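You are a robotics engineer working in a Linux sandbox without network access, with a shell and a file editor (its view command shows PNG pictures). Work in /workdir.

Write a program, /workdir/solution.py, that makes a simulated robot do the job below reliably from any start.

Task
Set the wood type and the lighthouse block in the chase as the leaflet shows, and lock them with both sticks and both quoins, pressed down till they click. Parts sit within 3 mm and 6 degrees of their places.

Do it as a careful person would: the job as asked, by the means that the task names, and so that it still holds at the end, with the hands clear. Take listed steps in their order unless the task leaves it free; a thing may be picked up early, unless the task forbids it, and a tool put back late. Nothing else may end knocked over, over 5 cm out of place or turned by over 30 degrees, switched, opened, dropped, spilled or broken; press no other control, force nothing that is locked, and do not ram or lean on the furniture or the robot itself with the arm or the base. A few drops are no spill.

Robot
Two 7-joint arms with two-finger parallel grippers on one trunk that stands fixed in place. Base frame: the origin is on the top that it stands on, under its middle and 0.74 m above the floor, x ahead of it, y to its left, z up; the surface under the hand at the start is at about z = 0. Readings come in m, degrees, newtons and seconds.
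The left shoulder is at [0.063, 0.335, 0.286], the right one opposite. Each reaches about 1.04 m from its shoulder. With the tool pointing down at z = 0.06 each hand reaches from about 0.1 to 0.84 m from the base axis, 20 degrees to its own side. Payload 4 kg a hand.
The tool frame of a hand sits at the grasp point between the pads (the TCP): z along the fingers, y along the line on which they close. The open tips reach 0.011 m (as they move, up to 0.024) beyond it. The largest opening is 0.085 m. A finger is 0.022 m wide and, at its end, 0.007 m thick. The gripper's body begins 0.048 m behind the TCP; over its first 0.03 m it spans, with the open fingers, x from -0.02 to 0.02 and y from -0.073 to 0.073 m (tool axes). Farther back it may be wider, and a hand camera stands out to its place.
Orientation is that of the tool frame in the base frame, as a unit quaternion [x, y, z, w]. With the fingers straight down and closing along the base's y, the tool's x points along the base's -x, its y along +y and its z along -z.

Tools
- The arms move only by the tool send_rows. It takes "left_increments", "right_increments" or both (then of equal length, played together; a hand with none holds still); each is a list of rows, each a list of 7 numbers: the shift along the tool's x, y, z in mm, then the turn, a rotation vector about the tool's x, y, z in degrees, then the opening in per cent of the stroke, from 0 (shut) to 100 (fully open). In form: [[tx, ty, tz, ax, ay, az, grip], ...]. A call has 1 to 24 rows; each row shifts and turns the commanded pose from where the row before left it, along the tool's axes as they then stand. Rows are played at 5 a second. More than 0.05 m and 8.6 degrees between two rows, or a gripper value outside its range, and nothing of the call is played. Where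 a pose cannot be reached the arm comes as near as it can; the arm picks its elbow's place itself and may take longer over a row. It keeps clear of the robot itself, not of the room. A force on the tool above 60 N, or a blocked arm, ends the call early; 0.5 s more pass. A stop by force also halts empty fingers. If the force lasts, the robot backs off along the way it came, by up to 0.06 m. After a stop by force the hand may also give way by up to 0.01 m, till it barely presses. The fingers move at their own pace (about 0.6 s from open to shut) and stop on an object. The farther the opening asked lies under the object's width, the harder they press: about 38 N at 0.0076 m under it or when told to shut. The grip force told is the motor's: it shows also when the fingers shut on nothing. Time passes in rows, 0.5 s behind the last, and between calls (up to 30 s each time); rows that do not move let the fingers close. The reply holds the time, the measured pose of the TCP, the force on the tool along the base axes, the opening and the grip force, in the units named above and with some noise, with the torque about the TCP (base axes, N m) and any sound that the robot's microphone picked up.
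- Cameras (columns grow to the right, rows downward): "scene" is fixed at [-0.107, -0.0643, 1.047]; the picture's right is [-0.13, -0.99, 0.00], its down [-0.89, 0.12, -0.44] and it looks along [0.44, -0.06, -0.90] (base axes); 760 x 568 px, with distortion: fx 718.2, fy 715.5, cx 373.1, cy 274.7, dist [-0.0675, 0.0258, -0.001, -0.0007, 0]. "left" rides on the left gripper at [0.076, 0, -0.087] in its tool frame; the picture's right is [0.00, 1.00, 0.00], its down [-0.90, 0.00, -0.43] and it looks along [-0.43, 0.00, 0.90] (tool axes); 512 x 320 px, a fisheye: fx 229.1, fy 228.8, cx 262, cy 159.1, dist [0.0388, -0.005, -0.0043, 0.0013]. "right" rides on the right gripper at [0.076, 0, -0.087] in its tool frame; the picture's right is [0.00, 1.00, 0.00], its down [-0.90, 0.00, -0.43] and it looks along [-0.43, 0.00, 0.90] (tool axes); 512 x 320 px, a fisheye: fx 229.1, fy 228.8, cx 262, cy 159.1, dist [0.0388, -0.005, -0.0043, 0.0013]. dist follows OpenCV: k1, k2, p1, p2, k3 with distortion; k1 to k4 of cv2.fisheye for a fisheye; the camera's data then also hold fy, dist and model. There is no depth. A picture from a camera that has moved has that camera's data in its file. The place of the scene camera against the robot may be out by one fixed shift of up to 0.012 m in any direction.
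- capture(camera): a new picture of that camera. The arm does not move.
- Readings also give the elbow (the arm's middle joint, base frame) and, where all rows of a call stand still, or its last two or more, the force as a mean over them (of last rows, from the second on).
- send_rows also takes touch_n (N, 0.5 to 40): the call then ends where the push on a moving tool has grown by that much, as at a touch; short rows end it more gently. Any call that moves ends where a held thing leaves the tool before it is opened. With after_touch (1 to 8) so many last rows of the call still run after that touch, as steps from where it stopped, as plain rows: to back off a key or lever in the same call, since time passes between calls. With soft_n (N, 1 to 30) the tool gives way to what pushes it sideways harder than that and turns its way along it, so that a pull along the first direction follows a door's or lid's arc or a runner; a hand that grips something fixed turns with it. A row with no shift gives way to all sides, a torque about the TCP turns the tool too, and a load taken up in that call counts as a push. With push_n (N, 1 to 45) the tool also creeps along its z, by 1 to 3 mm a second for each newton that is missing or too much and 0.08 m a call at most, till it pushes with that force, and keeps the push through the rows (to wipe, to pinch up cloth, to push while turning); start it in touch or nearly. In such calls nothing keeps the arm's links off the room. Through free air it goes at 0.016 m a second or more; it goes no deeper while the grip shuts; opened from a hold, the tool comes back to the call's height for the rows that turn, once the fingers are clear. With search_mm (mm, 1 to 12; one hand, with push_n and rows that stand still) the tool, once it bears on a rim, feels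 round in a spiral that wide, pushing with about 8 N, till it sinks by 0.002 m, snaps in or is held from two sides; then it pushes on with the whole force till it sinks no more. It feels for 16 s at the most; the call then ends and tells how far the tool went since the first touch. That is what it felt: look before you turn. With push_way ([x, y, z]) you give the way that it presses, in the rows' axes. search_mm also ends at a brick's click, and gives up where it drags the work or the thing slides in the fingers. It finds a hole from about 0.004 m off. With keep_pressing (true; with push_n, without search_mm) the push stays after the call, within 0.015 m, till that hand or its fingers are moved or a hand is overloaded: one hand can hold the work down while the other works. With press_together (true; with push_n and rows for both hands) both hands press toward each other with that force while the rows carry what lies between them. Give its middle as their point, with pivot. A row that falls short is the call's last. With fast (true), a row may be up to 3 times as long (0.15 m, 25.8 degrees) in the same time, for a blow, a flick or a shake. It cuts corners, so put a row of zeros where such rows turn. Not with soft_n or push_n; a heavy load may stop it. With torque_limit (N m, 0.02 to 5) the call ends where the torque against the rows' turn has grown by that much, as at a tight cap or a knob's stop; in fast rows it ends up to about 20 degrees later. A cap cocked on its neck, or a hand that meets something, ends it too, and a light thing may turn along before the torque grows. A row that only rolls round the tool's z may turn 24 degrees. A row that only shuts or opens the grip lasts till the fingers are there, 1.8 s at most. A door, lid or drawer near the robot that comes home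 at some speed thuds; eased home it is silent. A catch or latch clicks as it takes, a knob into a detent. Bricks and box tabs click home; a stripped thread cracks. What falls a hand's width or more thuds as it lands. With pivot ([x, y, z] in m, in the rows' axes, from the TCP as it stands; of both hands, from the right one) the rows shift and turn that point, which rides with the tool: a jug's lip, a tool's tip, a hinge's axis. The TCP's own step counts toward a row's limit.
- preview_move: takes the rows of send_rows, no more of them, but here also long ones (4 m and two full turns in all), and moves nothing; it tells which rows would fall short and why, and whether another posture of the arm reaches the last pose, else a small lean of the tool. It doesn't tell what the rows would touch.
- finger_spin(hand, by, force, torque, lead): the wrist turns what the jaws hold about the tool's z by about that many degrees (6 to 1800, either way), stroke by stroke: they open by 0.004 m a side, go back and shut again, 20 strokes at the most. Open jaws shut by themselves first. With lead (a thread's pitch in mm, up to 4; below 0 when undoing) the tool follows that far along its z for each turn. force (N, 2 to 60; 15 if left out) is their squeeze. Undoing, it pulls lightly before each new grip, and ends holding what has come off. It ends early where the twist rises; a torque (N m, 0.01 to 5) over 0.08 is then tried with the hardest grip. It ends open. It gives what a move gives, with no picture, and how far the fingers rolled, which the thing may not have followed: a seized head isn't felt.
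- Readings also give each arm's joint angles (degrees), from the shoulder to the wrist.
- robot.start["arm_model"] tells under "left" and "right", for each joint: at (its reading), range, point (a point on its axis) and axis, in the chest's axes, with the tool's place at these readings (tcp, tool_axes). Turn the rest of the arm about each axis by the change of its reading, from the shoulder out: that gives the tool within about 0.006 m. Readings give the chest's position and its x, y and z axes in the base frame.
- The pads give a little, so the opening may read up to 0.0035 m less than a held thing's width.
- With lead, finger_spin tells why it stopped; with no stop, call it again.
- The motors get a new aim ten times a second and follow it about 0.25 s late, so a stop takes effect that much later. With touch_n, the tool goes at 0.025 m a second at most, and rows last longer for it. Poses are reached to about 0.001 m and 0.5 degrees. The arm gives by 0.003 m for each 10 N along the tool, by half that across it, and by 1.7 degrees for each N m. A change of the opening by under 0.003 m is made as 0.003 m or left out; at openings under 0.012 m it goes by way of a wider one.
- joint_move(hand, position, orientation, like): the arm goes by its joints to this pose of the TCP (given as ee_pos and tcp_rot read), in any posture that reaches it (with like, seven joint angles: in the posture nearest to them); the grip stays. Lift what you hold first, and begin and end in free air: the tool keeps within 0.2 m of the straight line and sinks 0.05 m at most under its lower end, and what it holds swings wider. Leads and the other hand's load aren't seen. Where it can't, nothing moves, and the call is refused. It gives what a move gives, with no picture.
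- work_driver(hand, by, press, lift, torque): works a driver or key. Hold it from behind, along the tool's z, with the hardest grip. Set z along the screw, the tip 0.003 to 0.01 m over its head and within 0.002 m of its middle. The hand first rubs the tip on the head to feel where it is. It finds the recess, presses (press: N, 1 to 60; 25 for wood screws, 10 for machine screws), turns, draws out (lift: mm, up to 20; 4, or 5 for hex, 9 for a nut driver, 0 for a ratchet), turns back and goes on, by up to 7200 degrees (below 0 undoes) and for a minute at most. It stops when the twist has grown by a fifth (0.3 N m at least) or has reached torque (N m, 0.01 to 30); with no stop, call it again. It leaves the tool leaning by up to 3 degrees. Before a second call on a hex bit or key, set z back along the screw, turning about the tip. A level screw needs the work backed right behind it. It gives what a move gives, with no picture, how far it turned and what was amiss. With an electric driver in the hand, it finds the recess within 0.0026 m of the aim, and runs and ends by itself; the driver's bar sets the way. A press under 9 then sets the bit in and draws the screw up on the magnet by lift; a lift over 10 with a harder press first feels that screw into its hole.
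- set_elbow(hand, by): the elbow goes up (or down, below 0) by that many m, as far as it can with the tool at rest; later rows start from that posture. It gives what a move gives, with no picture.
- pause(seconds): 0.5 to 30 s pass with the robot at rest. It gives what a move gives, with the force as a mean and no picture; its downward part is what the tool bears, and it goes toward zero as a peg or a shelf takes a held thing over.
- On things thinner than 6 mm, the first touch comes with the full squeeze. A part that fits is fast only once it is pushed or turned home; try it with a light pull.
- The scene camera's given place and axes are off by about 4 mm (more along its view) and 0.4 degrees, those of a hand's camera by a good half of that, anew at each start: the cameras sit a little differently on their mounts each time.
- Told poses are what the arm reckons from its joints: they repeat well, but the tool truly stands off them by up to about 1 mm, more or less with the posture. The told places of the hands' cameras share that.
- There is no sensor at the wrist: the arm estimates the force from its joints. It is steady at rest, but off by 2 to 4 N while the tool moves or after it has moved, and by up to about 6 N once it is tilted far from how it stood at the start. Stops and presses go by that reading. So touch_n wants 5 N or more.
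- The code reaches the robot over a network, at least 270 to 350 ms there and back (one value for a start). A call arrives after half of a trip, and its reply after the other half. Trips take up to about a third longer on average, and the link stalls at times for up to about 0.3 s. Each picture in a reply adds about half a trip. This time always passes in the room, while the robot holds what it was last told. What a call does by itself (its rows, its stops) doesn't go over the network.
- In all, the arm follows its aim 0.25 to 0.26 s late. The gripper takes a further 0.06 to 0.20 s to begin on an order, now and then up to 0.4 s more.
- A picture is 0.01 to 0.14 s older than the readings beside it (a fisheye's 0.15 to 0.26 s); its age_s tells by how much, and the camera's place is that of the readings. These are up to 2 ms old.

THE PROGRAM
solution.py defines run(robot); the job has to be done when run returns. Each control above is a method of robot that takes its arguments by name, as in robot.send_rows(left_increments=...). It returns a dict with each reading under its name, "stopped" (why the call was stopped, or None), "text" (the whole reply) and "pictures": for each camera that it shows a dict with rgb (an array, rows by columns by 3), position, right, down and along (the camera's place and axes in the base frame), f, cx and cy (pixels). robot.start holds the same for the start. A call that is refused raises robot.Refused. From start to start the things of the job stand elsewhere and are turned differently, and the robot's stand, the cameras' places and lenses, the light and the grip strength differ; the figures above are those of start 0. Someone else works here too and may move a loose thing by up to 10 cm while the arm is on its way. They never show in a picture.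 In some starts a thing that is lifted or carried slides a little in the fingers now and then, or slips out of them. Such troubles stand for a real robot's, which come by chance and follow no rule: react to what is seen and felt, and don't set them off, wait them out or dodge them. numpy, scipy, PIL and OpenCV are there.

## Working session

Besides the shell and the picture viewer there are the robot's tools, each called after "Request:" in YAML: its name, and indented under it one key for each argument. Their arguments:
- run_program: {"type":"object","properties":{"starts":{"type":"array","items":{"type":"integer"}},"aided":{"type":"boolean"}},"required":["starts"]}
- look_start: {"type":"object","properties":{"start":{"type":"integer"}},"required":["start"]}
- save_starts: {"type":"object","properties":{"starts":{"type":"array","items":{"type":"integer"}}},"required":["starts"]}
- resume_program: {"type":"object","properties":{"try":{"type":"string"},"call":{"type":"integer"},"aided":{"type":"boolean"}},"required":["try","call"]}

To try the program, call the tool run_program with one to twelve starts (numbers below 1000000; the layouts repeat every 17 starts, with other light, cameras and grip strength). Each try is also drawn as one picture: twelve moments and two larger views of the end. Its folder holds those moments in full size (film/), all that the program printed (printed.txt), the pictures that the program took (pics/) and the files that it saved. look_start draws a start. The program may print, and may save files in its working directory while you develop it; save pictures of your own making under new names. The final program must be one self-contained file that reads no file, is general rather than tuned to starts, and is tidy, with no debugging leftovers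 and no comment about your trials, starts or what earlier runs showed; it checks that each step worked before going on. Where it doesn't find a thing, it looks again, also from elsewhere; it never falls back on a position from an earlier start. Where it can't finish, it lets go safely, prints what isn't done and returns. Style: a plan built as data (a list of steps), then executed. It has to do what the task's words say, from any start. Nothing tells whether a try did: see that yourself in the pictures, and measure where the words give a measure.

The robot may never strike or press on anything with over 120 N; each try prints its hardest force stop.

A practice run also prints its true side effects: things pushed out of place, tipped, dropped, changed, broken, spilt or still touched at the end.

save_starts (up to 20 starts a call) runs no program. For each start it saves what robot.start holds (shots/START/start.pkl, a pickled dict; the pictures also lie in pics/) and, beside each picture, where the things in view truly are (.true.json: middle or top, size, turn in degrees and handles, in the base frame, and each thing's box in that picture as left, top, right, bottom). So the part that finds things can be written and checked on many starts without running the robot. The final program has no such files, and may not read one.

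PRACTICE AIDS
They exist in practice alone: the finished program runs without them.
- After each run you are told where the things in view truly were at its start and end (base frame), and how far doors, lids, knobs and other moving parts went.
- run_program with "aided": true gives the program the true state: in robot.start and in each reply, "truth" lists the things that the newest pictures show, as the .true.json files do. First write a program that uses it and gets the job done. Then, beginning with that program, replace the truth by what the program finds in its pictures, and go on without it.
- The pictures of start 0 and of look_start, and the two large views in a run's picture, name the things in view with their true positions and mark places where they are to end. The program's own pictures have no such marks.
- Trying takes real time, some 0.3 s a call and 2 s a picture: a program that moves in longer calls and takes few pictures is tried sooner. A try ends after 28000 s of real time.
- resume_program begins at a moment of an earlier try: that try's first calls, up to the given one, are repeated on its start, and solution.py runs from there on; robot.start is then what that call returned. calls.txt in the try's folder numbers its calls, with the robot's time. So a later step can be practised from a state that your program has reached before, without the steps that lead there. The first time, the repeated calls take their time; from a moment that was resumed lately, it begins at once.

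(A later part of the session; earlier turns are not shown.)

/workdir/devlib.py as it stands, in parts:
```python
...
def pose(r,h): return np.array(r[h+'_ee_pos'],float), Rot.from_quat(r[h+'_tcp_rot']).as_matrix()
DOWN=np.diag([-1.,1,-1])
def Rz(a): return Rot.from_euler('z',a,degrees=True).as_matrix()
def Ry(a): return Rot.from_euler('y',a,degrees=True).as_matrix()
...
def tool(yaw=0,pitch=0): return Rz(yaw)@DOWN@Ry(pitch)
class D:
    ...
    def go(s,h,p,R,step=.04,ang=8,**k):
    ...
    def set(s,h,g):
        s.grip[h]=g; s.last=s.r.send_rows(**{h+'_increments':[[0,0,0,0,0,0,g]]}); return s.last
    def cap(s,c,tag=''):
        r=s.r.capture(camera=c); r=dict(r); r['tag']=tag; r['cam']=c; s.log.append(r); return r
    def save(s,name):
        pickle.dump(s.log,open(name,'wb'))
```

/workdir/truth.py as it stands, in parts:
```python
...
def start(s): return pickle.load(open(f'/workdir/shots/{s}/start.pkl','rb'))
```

View /workdir/v/a.png

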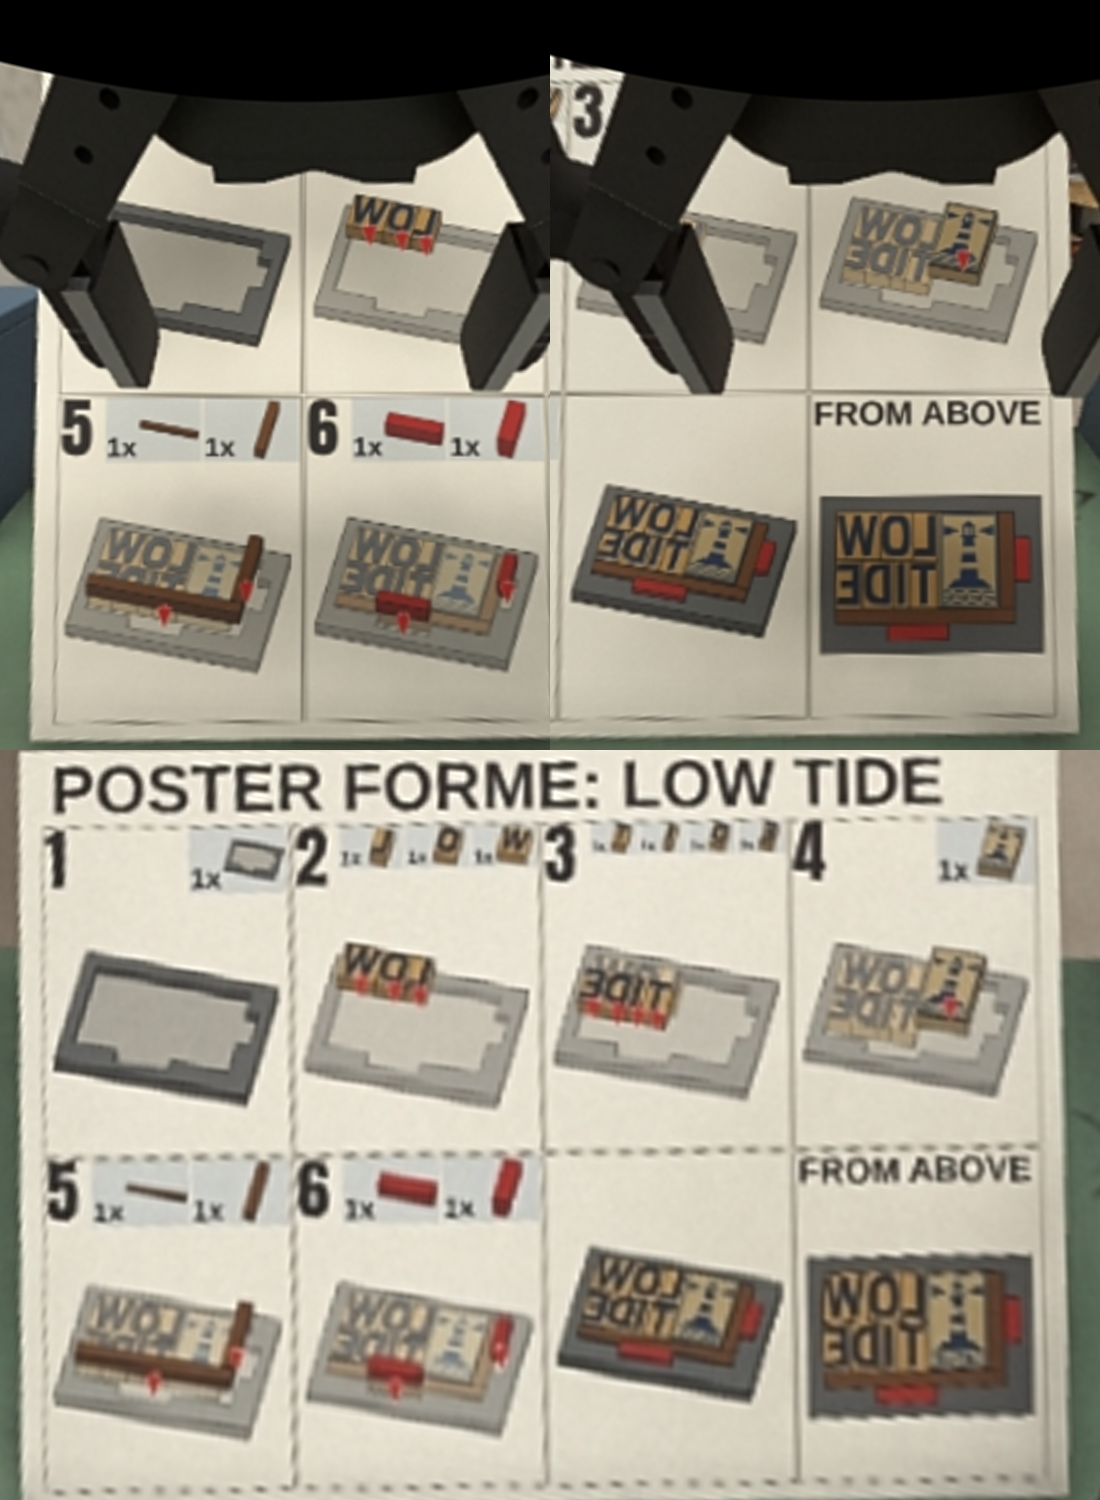

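View /workdir/v/b.png

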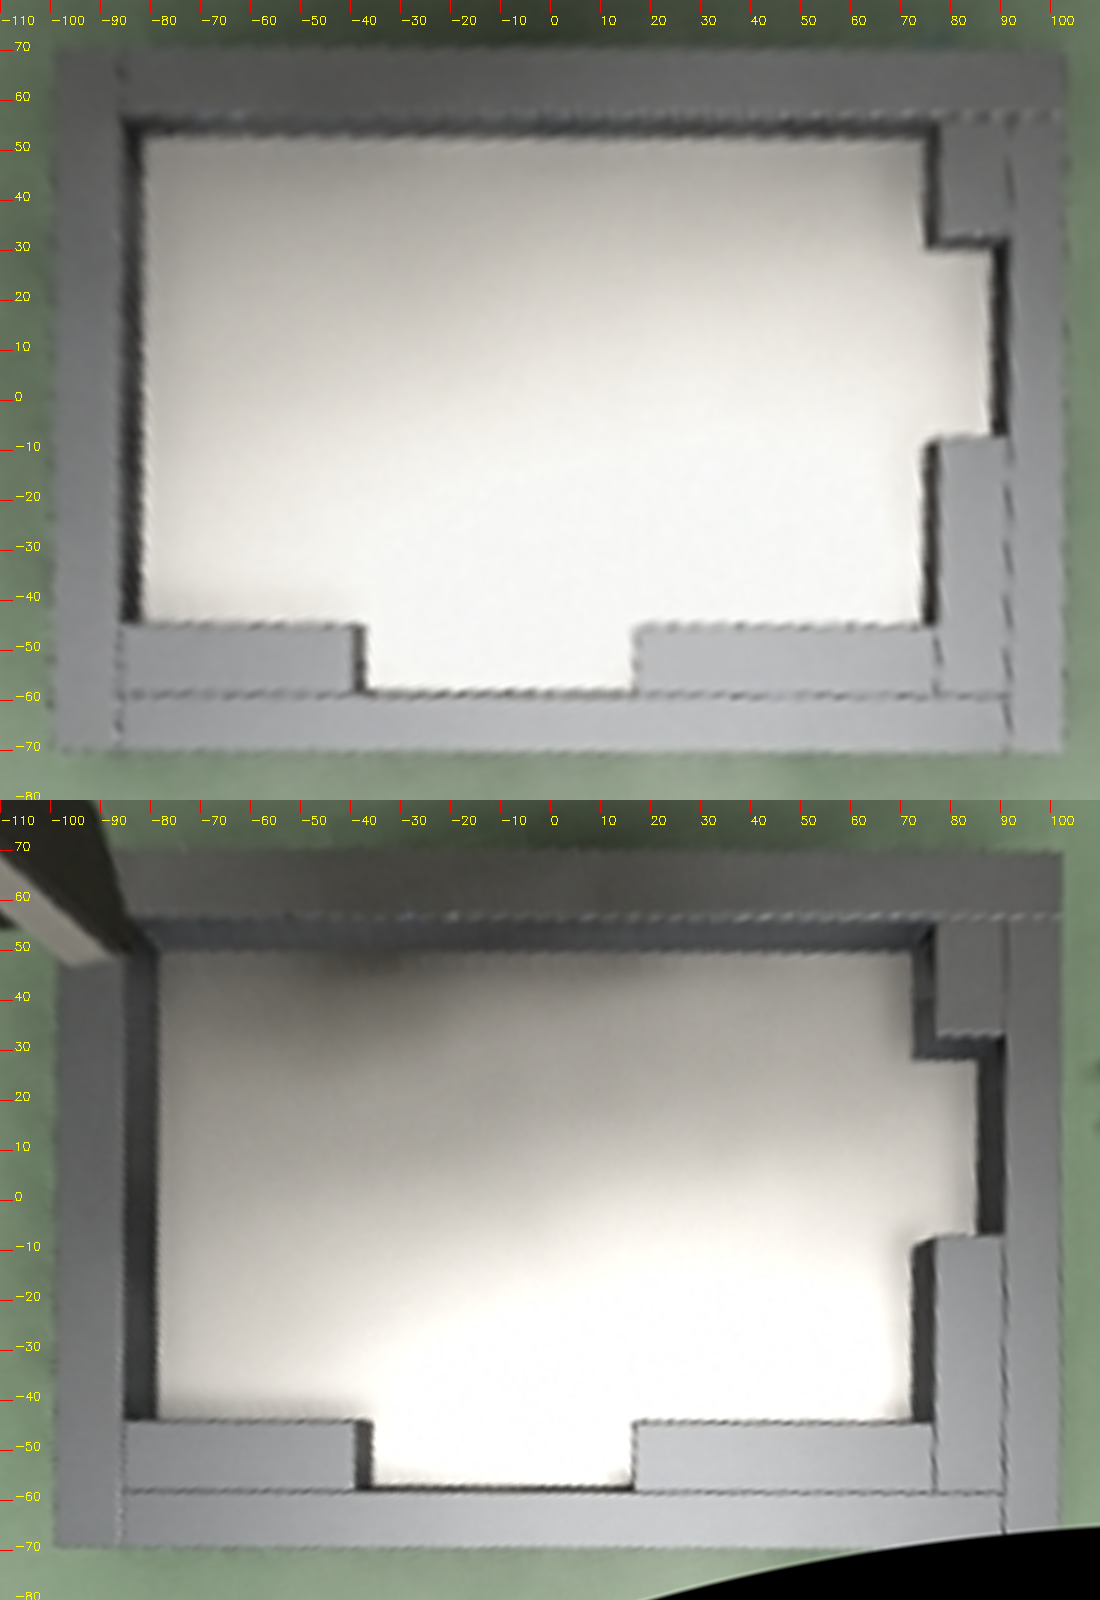

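```bash
cd /workdir; cat > kin.py <<'E'
import numpy as np
from scipy.spatial.transform import Rotation as Rot
def rotv(v):
    a=np.linalg.norm(v)
    if a<1e-12: return np.eye(3)
    x,y,z=v/a; K=np.array([[0,-z,y],[z,0,-x],[-y,x,0]]); return np.eye(3)+np.sin(a)*K+(1-np.cos(a))*K@K
class Kin:
    def __init__(s,start,h):
        m=start['arm_model'][h]; c=np.array(start['chest position']); A=np.array(start['chest axes']).T
        s.at=np.array(m['at']); s.rng=np.array(m['range']); s.pt=np.array(m['point'])@A.T+c; s.ax=np.array(m['axis'])@A.T
        s.tcp=A@m['tcp']+c; s.R=A@np.array(m['tool_axes']).T
    def fk(s,q):
        R=np.eye(3); t=np.zeros(3); P=[];A=[]
        for i in range(7):
            P.append(R@s.pt[i]+t); A.append(R@s.ax[i])
            Q=rotv(s.ax[i]*np.radians(q[i]-s.at[i])); t=t+R@(s.pt[i]-Q@s.pt[i]); R=R@Q
        return R@s.tcp+t,R@s.R,np.array(P),np.array(A)
    def ik(s,p,R,q0,w=np.array([1,1,.15,1,1,1,1]),n=60):
        q=np.array(q0,float)
        for _ in range(n):
            x,Q,P,A=s.fk(q); e=np.r_[p-x,.3*Rot.from_matrix(R@Q.T).as_rotvec()]
            if np.linalg.norm(e)<2e-4: break
            J=np.vstack([np.cross(A,x-P).T,.3*A.T])*w
            d=w*(J.T@np.linalg.solve(J@J.T+1e-4*np.eye(6),e)); d*=min(1,.4/np.abs(d).max())
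            q=np.clip(q+np.degrees(d),s.rng[:,0],s.rng[:,1])
        return q,np.linalg.norm(e)
E
python3 - <<'E'
from kin import *; from truth import *; from devlib import *
np.set_printoptions(precision=3,suppress=True,linewidth=150)
for s in range(17):
    st=start(s); print(s,st['left_joint angles'],st['right_joint angles'],st['arm_model']['left']['point'][0],st['arm_model']['right']['point'][0],st['chest position'])
st=start(0)
K=Kin(st,'right'); print(K.fk([129.6, -81.5, 80.4, 122.9, 77.5, 93.2, 106.1])[:2]); print(K.fk(np.zeros(7)))
print(K.ik(np.array([.35,-.3,.25]),tool(),[0,10,0,110,0,60,0]))
K=Kin(st,'left'); print(K.fk([37.8, 24.3, -7.1, 139.1, 10.9, 17.0, 125.1])[:2]);print(K.fk(np.zeros(7)))
E
```

```text
0 [32.4, 40.4, -4.5, 51.7, 2.9, 87.9, 144.1] [110.6, -40.3, 76.4, 104.9, 39.1, 87.1, 139.4] [0.06, 0.33, -0.1283] [0.06, -0.33, -0.1283] [0.0, -0.0, 0.2858]
1 [16.4, 26.0, -23.2, 87.6, 10.7, 68.6, 138.6] [-43.5, 30.6, -80.8, 83.8, 30.2, 90.6, 144.5] [0.06, 0.33, -0.1283] [0.06, -0.33, -0.1283] [0.0, 0.0, 0.2858]
2 [13.0, 36.0, -30.9, 60.7, 17.6, 87.4, 140.4] [41.1, 29.2, 74.2, 86.4, -28.2, 85.5, -146.6] [0.06, 0.33, -0.1283] [0.06, -0.33, -0.1283] [-0.0, -0.0001, 0.2857]
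3 [0.7, 20.3, -35.2, 90.6, 12.1, 72.9, 142.2] [-29.8, 29.2, -65.9, 82.1, 26.5, 85.5, 144.7] [0.06, 0.33, -0.1283] [0.06, -0.33, -0.1283] [0.0001, -0.0001, 0.2859]
4 [24.8, 21.5, -26.3, 89.6, 9.8, 71.3, 127.2] [-46.6, 35.1, -86.7, 89.0, 35.1, 88.8, 139.8] [0.06, 0.33, -0.1283] [0.06, -0.33, -0.1283] [0.0001, 0.0001, 0.2857]
5 [33.9, 47.0, -15.4, 37.7, 11.2, 96.2, 136.8] [0.0, 27.7, 38.2, 80.5, -17.2, 77.6, -141.3] [0.06, 0.33, -0.1283] [0.06, -0.33, -0.1283] [0.0, -0.0001, 0.2859]
6 [12.9, 36.0, -30.9, 61.0, 17.6, 87.1, 140.4] [28.7, 30.9, 59.0, 86.2, -26.8, 78.0, -147.8] [0.06, 0.33, -0.1283] [0.06, -0.33, -0.1283] [0.0001, 0.0001, 0.2856]
7 [50.5, 37.2, 9.8, 51.9, -6.0, 91.2, 137.2] [-0.7, 21.6, 38.8, 87.9, -13.8, 75.4, -138.9] [0.06, 0.33, -0.1283] [0.06, -0.33, -0.1283] [0.0002, -0.0002, 0.2857]
8 [20.9, 38.4, -22.0, 58.2, 13.5, 85.6, 140.5] [42.1, 28.2, 68.2, 90.0, -26.5, 79.9, -151.5] [0.06, 0.33, -0.1283] [0.06, -0.33, -0.1283] [0.0002, 0.0, 0.2858]
9 [14.0, 34.9, -26.5, 63.8, 14.9, 84.3, 142.4] [38.5, 18.1, 69.5, 91.5, -17.1, 82.2, -147.7] [0.06, 0.33, -0.1283] [0.06, -0.33, -0.1283] [0.0, 0.0, 0.2858]
10 [18.3, 36.5, -23.1, 60.2, 13.6, 85.7, 141.8] [106.4, -42.3, 67.7, 101.6, 38.8, 95.7, 139.3] [0.06, 0.33, -0.1283] [0.06, -0.33, -0.1283] [0.0, 0.0002, 0.2858]
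11 [43.7, 23.1, -3.9, 86.7, 1.6, 70.2, 132.1] [27.0, 24.3, 55.5, 92.3, -20.7, 74.3, -148.2] [0.06, 0.33, -0.1283] [0.06, -0.33, -0.1283] [-0.0, -0.0, 0.2859]
12 [19.0, 36.4, -22.7, 56.6, 13.2, 89.2, 142.2] [109.6, -36.9, 75.3, 99.2, 35.5, 91.2, 143.1] [0.06, 0.33, -0.1283] [0.06, -0.33, -0.1283] [-0.0, -0.0, 0.2857]
13 [23.5, 29.1, -19.4, 81.9, 9.8, 70.8, 136.2] [119.7, -42.6, 77.8, 100.3, 41.3, 90.4, 134.2] [0.06, 0.33, -0.1283] [0.06, -0.33, -0.1283] [-0.0001, 0.0, 0.2857]
14 [23.3, 36.7, -16.8, 48.9, 10.1, 95.6, 144.1] [38.3, 28.7, 66.6, 86.0, -26.5, 82.6, -150.9] [0.06, 0.33, -0.1283] [0.06, -0.33, -0.1283] [-0.0, -0.0002, 0.2859]
15 [32.8, 42.8, -8.5, 39.4, 5.8, 98.1, 141.8] [110.3, -36.7, 75.2, 97.8, 35.3, 92.4, 143.1] [0.06, 0.33, -0.1283] [0.06, -0.33, -0.1283] [-0.0001, -0.0002, 0.2858]
16 [17.0, 37.0, -25.9, 60.1, 15.2, 85.9, 140.7] [-47.5, 42.8, -89.7, 98.3, 43.1, 83.7, 131.9] [0.06, 0.33, -0.1283] [0.06, -0.33, -0.1283] [-0.0001, 0.0002, 0.2858]
(array([ 0.419, -0.341,  0.069]), array([[-1.   ,  0.006, -0.002],
       [ 0.006,  1.   ,  0.003],
       [ 0.002,  0.003, -1.   ]]))
(array([ 0.06 , -0.329,  1.331]), array([[-1., -0., -0.],
       [ 0., -1.,  0.],
       [-0.,  0.,  1.]]), array([[ 0.06 , -0.33 ,  0.158],
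       [ 0.06 , -0.335,  0.286],
       [ 0.06 , -0.342,  0.496],
       [ 0.06 , -0.335,  0.707],
       [ 0.06 , -0.329,  0.915],
       [ 0.06 , -0.329,  1.021],
       [ 0.06 , -0.329,  1.189]]), array([[ 0.,  0.,  1.],
       [ 0.,  1.,  0.],
       [ 0.,  0., -1.],
       [ 0.,  1., -0.],
       [ 0.,  0., -1.],
       [ 0.,  1., -0.],
       [ 0., -0., -1.]]))
(array([   6.647,    1.829,    1.067,  116.031,   -0.059,   62.141, -175.   ]), np.float64(0.05520212106367144))
(array([0.25, 0.15, 0.06]), array([[-1.   , -0.003,  0.004],
       [-0.003,  1.   ,  0.002],
       [-0.004,  0.002, -1.   ]]))
(array([0.06 , 0.329, 1.33 ]), array([[-1., -0.,  0.],
       [ 0., -1., -0.],
       [ 0., -0.,  1.]]), array([[0.06 , 0.33 , 0.158],
       [0.06 , 0.335, 0.286],
       [0.06 , 0.342, 0.496],
       [0.06 , 0.335, 0.707],
       [0.06 , 0.329, 0.915],
       [0.06 , 0.329, 1.021],
       [0.06 , 0.329, 1.188]]), array([[ 0.,  0., -1.],
       [ 0.,  1.,  0.],
       [-0.,  0.,  1.],
       [ 0.,  1., -0.],
       [-0., -0.,  1.],
       [ 0.,  1.,  0.],
       [ 0., -0.,  1.]]))
```

```bash
cd /workdir; cat >> devlib.py <<'E'
from kin import Kin
def jm(d,h,p,R,q0=None):
    if not hasattr(d,'K'): d.K={k:Kin(d.r.start,k) for k in('left','right')}
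    K=d.K[h]; p=np.array(p,float); best=None
    w=p-R[:,2]*.31-K.pt[0]; az=np.degrees(np.arctan2(w[1],w[0]))*K.ax[0][2]
    for j7 in (-120,0,120):
        q,e=K.ik(p,R,[az,15,0,120,0,45,j7])
        c=e*1e4+abs(q[2])+abs(q[6]-d.last[h+'_joint angles'][6])*.01
        if best is None or c<best[0]: best=c,q,e
    t=time.time()
    try: d.last=d.r.joint_move(hand=h,position=p.tolist(),orientation=Rot.from_matrix(R).as_quat().tolist(),like=best[1].tolist())
    except d.r.Refused as ex: print('REFUSED',ex,best); return None
    q,Q=pose(d.last,h)
    print('jm',h,p.round(3),'want',best[1].round(0),'%.4f'%best[2],'got',d.last[h+'_joint angles'],'err',((q-p)*1000).round(1),np.degrees(Rot.from_matrix(Q@R.T).as_rotvec()).round(2),'t',d.last['t'],'real %.1f'%(time.time()-t),d.last['stopped'])
    return d.last
def brief(r,h): 
    keys=[l for l in r['text'].split('\n') if not l.startswith(('left_','right_','chest','t:','left j','right j'))]
    return f"t {r['t']} pos {r[h+'_ee_pos']} F {r[h+'_wrist_force']} w {r[h+'_grip_width']} gf {r[h+'_finger_force']} {r['stopped']} {keys}"
def touch(d,h,step=.5,n=24,f=6,dirn=(0,0,1)):
    d.last=d.r.send_rows(**{h+'_increments':[[step*dirn[0],step*dirn[1],step*dirn[2],0,0,0,d.grip[h]]]*n},touch_n=f); print('touch',brief(d.last,h))
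    d.last=d.r.pause(seconds=.5); print('   ',brief(d.last,h)); return d.last
E
cat > solution.py <<'E'
import sys, os
sys.path.insert(0,'/workdir')
from devlib import *
def run(robot):
    d=D(robot)
    jm(d,'left',[.3,.25,.25],tool(0))
    r=jm(d,'right',[.35,-.2,.3],tool(90))
    if r is None: r=jm(d,'right',[.35,-.2,.3],tool(0))
    print(d.last['text'])
    print(robot.preview_move(right_increments=[[0,0,100,0,0,0,100],[0,0,0,0,0,200,100]]))
    print(robot.preview_move(right_increments=[[0,0,100,0,0,0,100]]))
    print(robot.preview_move(right_increments=[[0,-200,280,0,0,0,100]]))
    jm(d,'right',[.345,-.117,.12],tool(180)); d.cap('right')
    jm(d,'right',[.345,-.117,.12],tool(-70)); d.cap('right')
    jm(d,'right',[.345,-.117,.12],tool(75)); d.cap('right')
    for g in (100,70,40,15,0):
        d.set('right',g); 
        d.go('right',[.345,-.117,.035-(g>60)*.008],tool(75)); touch(d,'right'); d.cap('right'); d.go('right',[.345,-.117,.05],tool(75))
    a=np.radians(-105); ex=np.array([np.cos(a),np.sin(a),0]); ey=np.array([-ex[1],ex[0],0]); c=np.array([.345,-.117,0])
    d.go('right',c+ex*.05-ey*.058+[0,0,.05],tool(75)); touch(d,'right')
    d.go('right',c+ex*.05-ey*.058+[0,0,.06],tool(75))
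    d.go('right',c-ey*.11+[0,0,.06],tool(75)); d.go('right',c-ey*.11+[0,0,.03],tool(75)); touch(d,'right')
    d.go('right',c-ey*.11+[0,0,.034],tool(75)); d.go('right',c-ey*.085+[0,0,.034],tool(75))
    for k in range(8):
        d.go('right',c-ey*(.085-.002*k-.002)+[0,0,.034],tool(75),step=.0007)
    d.cap('right');print([t for t in d.log[-1]['truth'] if 'chase' in t['name']])
    d.go('right',c-ey*.11+[0,0,.06],tool(75))
    jm(d,'right',[.3,-.12,.2],tool(90))
    d.set('right',100)
    # side views of the right gripper
    jm(d,'left',[.3,.02,.2],Rz(90)@DOWN@Ry(-60) if 0 else np.array([[0,0,1.],[-1,0,0],[0,-1,0]]).T@Ry(20))
    for g in (100,35,0):
        d.set('right',g); d.cap('left')
    jm(d,'right',[.3,-.12,.2],tool(180))
    for g in (100,35,0):
        d.set('right',g); d.cap('left')
    d.save('log.pkl')
E
```

```text
(no output)
```

Request:
run_program:
  starts: [0]
  aided: true

```text
start 0: the program ran to its end; ended at 147 s after 77 calls; force stops 0; side effects: none; picture: runs/003_start0/film.png
truly, at the start (base frame, m): iron chase middle [0.345, -0.117, 0.01], turned -105.0 degrees; letter w block middle [0.284, 0.27, 0.021], turned -59.0 degrees; letter o block middle [0.388, 0.138, 0.021], turned -91.0 degrees; letter l block middle [0.443, 0.176, 0.021], turned 26.0 degrees; letter e block middle [0.471, 0.269, 0.012], turned 67.0 degrees; letter d block middle [0.35, 0.288, 0.021], turned 153.0 degrees; letter i block middle [0.206, 0.164, 0.021], turned -169.0 degrees; letter t block middle [0.258, 0.127, 0.021], turned -75.0 degrees; lighthouse block middle [0.4, -0.338, 0.021], turned 90.0 degrees; short stick middle [0.417, -0.507, 0.019], turned 118.0 degrees; long stick middle [0.286, -0.496, 0.019], turned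 -38.0 degrees; short quoin middle [0.43, -0.416, 0.016], turned -101.0 degrees; long quoin middle [0.297, -0.321, 0.016], turned -104.0 degrees; forme leaflet middle [0.588, -0.147, 0.133], turned -89.0 degrees; furniture board middle [0.34, -0.4, 0.005], turned -90.0 degrees; type board middle [0.322, 0.185, 0.005], turned -85.0 degrees
truly, at the end (base frame, m): iron chase middle [0.359, -0.121, 0.01], turned -105.0 degrees; letter w block middle [0.284, 0.27, 0.021], turned -59.0 degrees; letter o block middle [0.388, 0.138, 0.021], turned -91.0 degrees; letter l block middle [0.443, 0.176, 0.021], turned 26.0 degrees; letter e block middle [0.471, 0.269, 0.012], turned 67.0 degrees; letter d block middle [0.35, 0.288, 0.021], turned 153.0 degrees; letter i block middle [0.206, 0.164, 0.021], turned -169.0 degrees; letter t block middle [0.258, 0.127, 0.021], turned -75.0 degrees; lighthouse block middle [0.4, -0.338, 0.021], turned 90.0 degrees; short stick middle [0.417, -0.507, 0.019], turned 118.0 degrees; long stick middle [0.286, -0.496, 0.019], turned -38.0 degrees; short quoin middle [0.43, -0.416, 0.016], turned -101.0 degrees; long quoin middle [0.297, -0.321, 0.016], turned -104.0 degrees; type board middle [0.322, 0.185, 0.005], turned -85.0 degrees; blue t-shirt middle [0.331, 0.438, 0.032], its own corners (two of the hem, then the upper outer ends) [[0.335, 0.359, 0.001], [0.327, 0.431, 0.001], [0.429, 0.487, 0.001], [0.254, 0.383, 0.001]], the middle of its top edge [0.353, 0.522, 0.005], 21% lying open; forme leaflet middle [0.588, -0.147, 0.133], turned -89.0 degrees
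 0.39 -0.21] None t 105.7 real 1.09 [] [56.0, 31.0, 4.4, 133.5, -9.7, 15.9, -148.1] [0.5, 0.2, -0.5]
go right [ 0.2629 -0.095   0.034 ] err [-0.1 -0.1 -0.1] [ 0.16 -0.02 -0.21] None t 106.7 real 0.98 [] [52.6, 31.4, 4.8, 132.0, -8.8, 16.9, -145.2] [0.9, 0.3, 0.0]
go right [ 0.2648 -0.0955  0.034 ] err [-0.8  0.   0. ] [ 0.07 -0.09  0.3 ] None t 108.1 real 1.42 [] [52.4, 31.4, 4.8, 131.9, -8.6, 16.9, -144.8] [0.5, 0.5, 0.9]
go right [ 0.2668 -0.096   0.034 ] err [-2.7  0.5  0.2] [-0.28  0.36  0.05] None t 109.9 real 2.35 [] [52.5, 31.6, 5.0, 131.3, -8.7, 18.0, -144.9] [-5.1, 2.5, 0.7]
go right [ 0.2687 -0.0966  0.034 ] err [-3.4  0.7  1.1] [0.18 0.14 0.21] None t 112.1 real 3.04 [] [51.7, 31.3, 4.6, 131.7, -8.8, 17.3, -144.2] [-12.7, 5.9, 2.1]
go right [ 0.2706 -0.0971  0.034 ] err [-2.  -0.1  2.5] [0.04 0.32 0.21] None t 114.5 real 2.98 [] [51.0, 31.1, 4.6, 131.3, -8.7, 18.0, -143.6] [-16.8, 4.5, 9.8]
go right [ 0.2726 -0.0976  0.034 ] err [-1.6  0.2  2.7] [-0.02 -0.16  0.05] None t 116.7 real 2.84 [] [51.6, 31.1, 5.3, 131.3, -8.6, 17.8, -143.9] [-22.7, 5.4, 18.9]
go right [ 0.2745 -0.0981  0.034 ] err [-3.4  0.7  2.8] [0.   0.   0.05] None t 118.9 real 3.56 [] [51.5, 31.2, 5.2, 131.2, -8.7, 18.0, -143.7] [-29.4, 8.8, 28.5]
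go right [ 0.2764 -0.0986  0.034 ] err [-3.3  0.6  2.8] [-0.03  0.41  0.05] None t 121.5 real 3.55 [] [50.5, 31.3, 4.8, 130.7, -8.8, 18.5, -143.1] [-34.2, 10.3, 32.9]
go right [ 0.2784 -0.0991  0.034 ] err [ 0.5 -0.5  1.6] [0.02 0.16 0.05] None t 124.1 real 3.52 [] [49.8, 31.6, 4.9, 130.4, -8.6, 18.3, -142.5] [-33.7, 8.3, 38.5]
[{'name': 'iron chase', 'centre': [0.359, -0.121, 0.01], 'size': [0.206, 0.143, 0.02], 'yaw': -105.0, 'tilt': 0, 'foot_top_z': [0.0, 0.02]}]
go right [ 0.2387 -0.0885  0.06  ] err [ 16.7  -3.  -14. ] [-0.19 -1.45 -0.94] None t 125.9 real 1.69 [] [58.3, 29.1, 8.6, 132.6, -9.5, 18.1, -147.7] [1.8, 0.1, 0.0]
jm right [ 0.3  -0.12  0.2 ] want [  41.   10.    0.  118.   -0.   53. -131.] 0.0000 got [42.6, 9.5, 1.9, 118.0, -0.4, 52.6, -130.3] err [ 0.2 -0.3  0.2] [-0.08  0.08  0.  ] t 128.7 real 2.4 None
REFUSED it found no way there; nothing moved (np.float64(3.5261840972475254), array([   3.87264259,   80.44877525,   -0.45071672,  133.26128512,
        -82.01733072,  108.31675766, -144.28359334]), np.float64(1.4631439365397086e-06))
jm right [ 0.3  -0.12  0.2 ] want [ 41.  10.   0. 118.  -0.  53. -41.] 0.0000 got [39.0, 9.6, -2.1, 117.9, 0.3, 52.6, -41.5] err [ 0.  -0.1 -0.2] [ 0.    0.23 -0.23] t 141.3 real 4.9 None
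```

```bash
cd /workdir; R=$(ls -d runs/* | tail -1); grep -v '^left_\|^right_\|^chest' $R/printed.txt | cut -c1-420 | head -60; ls $R/pics | grep png | tr '\n' ' '
```

```text
jm left [0.3  0.25 0.25] want [ 18.  -3.  -0. 121.  -0.  62. 162.] 0.0000 got [16.3, -3.4, -2.0, 121.0, 0.1, 62.4, 161.8] err [-0.1  0.   0.6] [ 0.23  0.   -0.23] t 4.0 real 2.8 None
jm right [ 0.35 -0.2   0.3 ] want [  24.    3.   -0.  105.    0.   72. -114.] 0.0000 got [22.2, 2.7, -1.9, 105.2, 0.3, 72.1, -114.2] err [0.5 0.  0. ] [-0.08 -0.08  0.  ] t 17.7 real 8.6 None
t: 17.7
{'stopped': None, 'text': 'right hand would fall short: row 2 (row 2: joint 6, 7 at its end (1 is at the shoulder); short by 0.002 m and 51.0 degrees; another posture of the arm reaches the last pose)', 'right hand would fall short': 'row 2 (row 2: joint 6, 7 at its end (1 is at the shoulder); short by 0.002 m and 51.0 degrees; another posture of the arm reaches the last pose)', 'truth': [{'name': 'iron chase', 'cent
{'stopped': None, 'text': 'every row is in reach', 'every row is in reach': '', 'truth': [{'name': 'iron chase', 'centre': [0.345, -0.117, 0.01], 'size': [0.206, 0.143, 0.02], 'yaw': -105.0, 'tilt': 0, 'foot_top_z': [0.0, 0.02]}, {'name': 'letter w block', 'centre': [0.284, 0.27, 0.021], 'size': [0.041, 0.044, 0.023], 'yaw': -59.0, 'tilt': 0, 'foot_top_z': [0.009, 0.032]}, {'name': 'letter o block', 'centre': [0.388,
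{'stopped': None, 'text': 'every row is in reach', 'every row is in reach': '', 'truth': [{'name': 'iron chase', 'centre': [0.345, -0.117, 0.01], 'size': [0.206, 0.143, 0.02], 'yaw': -105.0, 'tilt': 0, 'foot_top_z': [0.0, 0.02]}, {'name': 'letter w block', 'centre': [0.284, 0.27, 0.021], 'size': [0.041, 0.044, 0.023], 'yaw': -59.0, 'tilt': 0, 'foot_top_z': [0.009, 0.032]}, {'name': 'letter o block', 'centre': [0.388,
jm right [ 0.345 -0.117  0.12 ] want [ 37.  22.   0. 119.  -0.  39. -36.] 0.0000 got [36.7, 22.4, -0.1, 119.1, 0.3, 38.6, -37.1] err [-0.3 -0.2 -0.4] [-0.23  0.   -0.23] t 23.5 real 3.1 None
jm right [ 0.345 -0.117  0.12 ] want [ 37.  22.   0. 119.  -0.  39.  74.] 0.0000 got [34.5, 22.5, -2.8, 118.9, 1.6, 38.7, 71.7] err [ 0.   0.3 -0.2] [-0.09  0.07 -0.05] t 30.5 real 4.4 None
jm right [ 0.345 -0.117  0.12 ] want [  37.   22.    0.  119.   -0.   39. -141.] 0.0000 got [38.6, 22.2, 2.5, 119.3, -1.5, 38.4, -140.1] err [-0.2  0.3 -0.4] [ 0.07 -0.09  0.05] t 42.6 real 7.5 None
go right [ 0.345 -0.117  0.027] err [-0.1 -0.2  0.4] [-0.14  0.18  0.05] None t 45.5 real 0.99 [] [38.1, 35.1, 2.2, 123.6, -3.4, 21.6, -138.2] [1.5, -0.3, -1.6]
touch t 51.1 pos [0.3451, -0.1173, 0.0167] F [1.0, 0.0, 2.2] w 0.0851 gf 0.8 None []
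    t 52.4 pos [0.3451, -0.1173, 0.0167] F [1.1, 0.0, 2.3] w 0.0851 gf 1.1 None []
go right [ 0.345 -0.117  0.05 ] err [-0.4 -0.4 -1.3] [-0.16  0.02  0.05] None t 53.8 real 1.14 [] [37.5, 31.9, 1.3, 123.1, -1.4, 25.1, -140.2] [0.3, 0.8, -0.8]
go right [ 0.345 -0.117  0.027] err [-0.2  0.  -0.3] [-0.14  0.18  0.05] None t 56.2 real 0.73 [] [37.5, 35.2, 1.3, 123.6, -1.9, 21.4, -139.8] [1.7, 0.7, -1.5]
touch t 59.0 pos [0.3451, -0.1165, 0.0249] F [0.8, -0.3, 0.2] w 0.0605 gf 0.2 stopped in row 10 (right hand): the force on the tool changed by as much as was asked; the commanded pose now lies on the row's line, as far along as the tool got ["stopped in row 10 (right hand): the force on the tool changed by as much as was asked; the commanded pose now lies on the row's line, as far along as the tool got"]
    t 60.4 pos [0.3451, -0.1165, 0.025] F [0.8, -0.2, -0.1] w 0.0605 gf 0.0 None []
go right [ 0.345 -0.117  0.05 ] err [-0.4 -0.3 -0.5] [0.41 0.03 0.05] None t 61.8 real 0.98 [] [37.2, 31.6, 1.3, 123.4, -2.3, 24.7, -139.1] [2.1, -0.3, -0.3]
go right [ 0.345 -0.117  0.035] err [-0.5 -0.1  0.3] [-0.07  0.09  0.05] None t 64.2 real 0.67 [] [37.9, 33.9, 1.8, 123.5, -2.4, 22.8, -139.3] [1.3, 0.1, -0.4]
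touch t 69.0 pos [0.3454, -0.1172, 0.0293] F [0.4, 1.0, -0.6] w 0.0339 gf 0.1 stopped in row 20 (right hand): the force on the tool changed by as much as was asked; the commanded pose now lies on the row's line, as far along as the tool got ["stopped in row 20 (right hand): the force on the tool changed by as much as was asked; the commanded pose now lies on the row's line, as far along as the tool got"]
    t 70.3 pos [0.3454, -0.1171, 0.0293] F [0.4, 1.3, -0.8] w 0.0339 gf 0.1 None []
go right [ 0.345 -0.117  0.05 ] err [0.2 0.3 0. ] [ 0.07 -0.09 -0.53] None t 71.7 real 1.03 [] [38.4, 31.6, 2.4, 123.1, -2.8, 25.2, -139.3] [1.5, 0.3, -1.5]
go right [ 0.345 -0.117  0.035] err [-0.7 -0.5 -0.4] [-0.09 -0.07  0.21] None t 74.1 real 0.66 [] [38.1, 33.9, 2.1, 123.7, -3.0, 22.4, -138.5] [0.6, 0.9, -0.4]
touch t 77.7 pos [0.3446, -0.1171, 0.0303] F [0.9, -0.6, -0.4] w 0.0131 gf 0.1 stopped in row 14 (right hand): the force on the tool changed by as much as was asked; the commanded pose now lies on the row's line, as far along as the tool got ["stopped in row 14 (right hand): the force on the tool changed by as much as was asked; the commanded pose now lies on the row's line, as far along as the tool got"]
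    t 79.0 pos [0.3447, -0.117, 0.0304] F [1.2, -0.5, -0.5] w 0.0131 gf 0.0 None []
go right [ 0.345 -0.117  0.05 ] err [0.7 0.4 0.3] [ 0.05 -0.25  0.14] None t 80.4 real 1.24 [] [38.6, 31.6, 2.6, 123.1, -3.1, 25.2, -138.3] [1.1, 0.3, -1.9]
go right [ 0.345 -0.117  0.035] err [ 0.1 -0.4 -0.3] [-0.07  0.09 -0.44] None t 82.6 real 0.94 [] [38.4, 34.0, 2.6, 123.5, -3.7, 22.7, -138.2] [2.0, 0.7, -0.8]
touch t 86.5 pos [0.3457, -0.1165, 0.0298] F [0.0, -0.1, 0.4] w 0.0 gf 28.3 stopped in row 16 (right hand): the force on the tool changed by as much as was asked; the commanded pose now lies on the row's line, as far along as the tool got ["stopped in row 16 (right hand): the force on the tool changed by as much as was asked; the commanded pose now lies on the row's line, as far along as the tool got"]
    t 87.8 pos [0.3458, -0.1164, 0.0298] F [0.0, -0.1, 0.2] w 0.0 gf 28.8 None []
go right [ 0.345 -0.117  0.05 ] err [-0.5 -1.1  0.4] [ 0.    0.   -0.21] None t 89.3 real 1.23 [] [38.9, 31.6, 3.2, 123.2, -3.8, 25.4, -138.0] [0.5, 0.5, -1.0]
go right [ 0.276  -0.1503  0.05  ] err [-0.4  0.5 -0.3] [-0.09 -0.07  0.21] None t 90.5 real 1.12 [] [42.3, 27.0, 3.4, 136.6, -5.1, 16.4, -139.1] [0.9, 0.1, -0.6]
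touch t 94.2 pos [0.2762, -0.1497, 0.0441] F [1.4, 0.8, -0.6] w 0.0 gf 28.8 stopped in row 15 (right hand): the force on the tool changed by as much as was asked; the commanded pose now lies on the row's line, as far along as the tool got ["stopped in row 15 (right hand): the force on the tool changed by as much as was asked; the commanded pose now lies on the row's line, as far along as the tool got"]
    t 95.5 pos [0.2763, -0.1497, 0.0441] F [1.8, 0.8, -0.8] w 0.0 gf 28.2 None []
go right [ 0.276  -0.1503  0.06  ] err [ 0.2 -0.  -0.5] [ 0.    0.   -0.21] None t 96.5 real 1.18 [] [42.6, 25.1, 4.0, 136.0, -5.3, 18.9, -139.1] [1.6, 1.3, -1.3]
go right [ 0.2387 -0.0885  0.06  ] err [-0.7  0.2  0.6] [-0.18 -0.14  0.21] None t 97.7 real 1.17 [] [58.8, 26.2, 6.7, 132.7, -7.4, 21.4, -150.7] [2.5, -0.3, -0.4]
go right [ 0.2387 -0.0885  0.03  ] err [-0.1 -1.  -0.5] [-0.02 -0.16  0.21] None t 98.7 real 0.96 [] [56.6, 31.7, 4.5, 134.0, -9.2, 14.5, -148.6] [1.5, -0.9, 0.9]
touch t 103.2 pos [0.2384, -0.0891, 0.0239] F [0.5, 0.2, 0.2] w 0.0 gf 28.4 stopped in row 19 (right hand): the force on the tool changed by as much as was asked; the commanded pose now lies on the row's line, as far along as the tool got ["stopped in row 19 (right hand): the force on the tool changed by as much as was asked; the commanded pose now lies on the row's line, as far along as the tool got"]
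    t 104.5 pos [0.2385, -0.0891, 0.0239] F [0.1, -0.1, -0.1] w 0.0 gf 28.7 None []
go right [ 0.2387 -0.0885  0.034 ] err [ 0.9 -0.5  0. ] [ 0.13  0.39 -0.21] None t 105.7 real 1.09 [] [56.0, 31.0, 4.4, 133.5, -9.7, 15.9, -148.1] [0.5, 0.2, -0.5]
go right [ 0.2629 -0.095   0.034 ] err [-0.1 -0.1 -0.1] [ 0.16 -0.02 -0.21] None t 106.7 real 0.98 [] [52.6, 31.4, 4.8, 132.0, -8.8, 16.9, -145.2] [0.9, 0.3, 0.0]
go right [ 0.2648 -0.0955  0.034 ] err [-0.8  0.   0. ] [ 0.07 -0.09  0.3 ] None t 108.1 real 1.42 [] [52.4, 31.4, 4.8, 131.9, -8.6, 16.9, -144.8] [0.5, 0.5, 0.9]
go right [ 0.2668 -0.096   0.034 ] err [-2.7  0.5  0.2] [-0.28  0.36  0.05] None t 109.9 real 2.35 [] [52.5, 31.6, 5.0, 131.3, -8.7, 18.0, -144.9] [-5.1, 2.5, 0.7]
go right [ 0.2687 -0.0966  0.034 ] err [-3.4  0.7  1.1] [0.18 0.14 0.21] None t 112.1 real 3.04 [] [51.7, 31.3, 4.6, 131.7, -8.8, 17.3, -144.2] [-12.7, 5.9, 2.1]
go right [ 0.2706 -0.0971  0.034 ] err [-2.  -0.1  2.5] [0.04 0.32 0.21] None t 114.5 real 2.98 [] [51.0, 31.1, 4.6, 131.3, -8.7, 18.0, -143.6] [-16.8, 4.5, 9.8]
go right [ 0.2726 -0.0976  0.034 ] err [-1.6  0.2  2.7] [-0.02 -0.16  0.05] None t 116.7 real 2.84 [] [51.6, 31.1, 5.3, 131.3, -8.6, 17.8, -143.9] [-22.7, 5.4, 18.9]
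go right [ 0.2745 -0.0981  0.034 ] err [-3.4  0.7  2.8] [0.   0.   0.05] None t 118.9 real 3.56 [] [51.5, 31.2, 5.2, 131.2, -8.7, 18.0, -143.7] [-29.4, 8.8, 28.5]
go right [ 0.2764 -0.0986  0.034 ] err [-3.3  0.6  2.8] [-0.03  0.41  0.05] None t 121.5 real 3.55 [] [50.5, 31.3, 4.8, 130.7, -8.8, 18.5, -143.1] [-34.2, 10.3, 32.9]
go right [ 0.2784 -0.0991  0.034 ] err [ 0.5 -0.5  1.6] [0.02 0.16 0.05] None t 124.1 real 3.52 [] [49.8, 31.6, 4.9, 130.4, -8.6, 18.3, -142.5] [-33.7, 8.3, 38.5]
[{'name': 'iron chase', 'centre': [0.359, -0.121, 0.01], 'size': [0.206, 0.143, 0.02], 'yaw': -105.0, 'tilt': 0, 'foot_top_z': [0.0, 0.02]}]
go right [ 0.2387 -0.0885  0.06  ] err [ 16.7  -3.  -14. ] [-0.19 -1.45 -0.94] None t 125.9 real 1.69 [] [58.3, 29.1, 8.6, 132.6, -9.5, 18.1, -147.7] [1.8, 0.1, 0.0]
jm right [ 0.3  -0.12  0.2 ] want [  41.   10.    0.  118.   -0.   53. -131.] 0.0000 got [42.6, 9.5, 1.9, 118.0, -0.4, 52.6, -130.3] err [ 0.2 -0.3  0.2] [-0.08  0.08  0.  ] t 128.7 real 2.4 None
REFUSED it found no way there; nothing moved (np.float64(3.5261840972475254), array([   3.87264259,   80.44877525,   -0.45071672,  133.26128512,
        -82.01733072,  108.31675766, -144.28359334]), np.float64(1.4631439365397086e-06))
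jm right [ 0.3  -0.12  0.2 ] want [ 41.  10.   0. 118.  -0.  53. -41.] 0.0000 got [39.0, 9.6, -2.1, 117.9, 0.3, 52.6, -41.5] err [ 0.  -0.1 -0.2] [ 0.    0.23 -0.23] t 141.3 real 4.9 None
000_left.png 000_right.png 000_scene.png 009_right.png 012_right.png 015_right.png 021_right.png 028_right.png 036_right.png 043_right.png 051_right.png 076_right.png 083_left.png 085_left.png 087_left.png 091_left.png 093_left.png 095_left.png 
```

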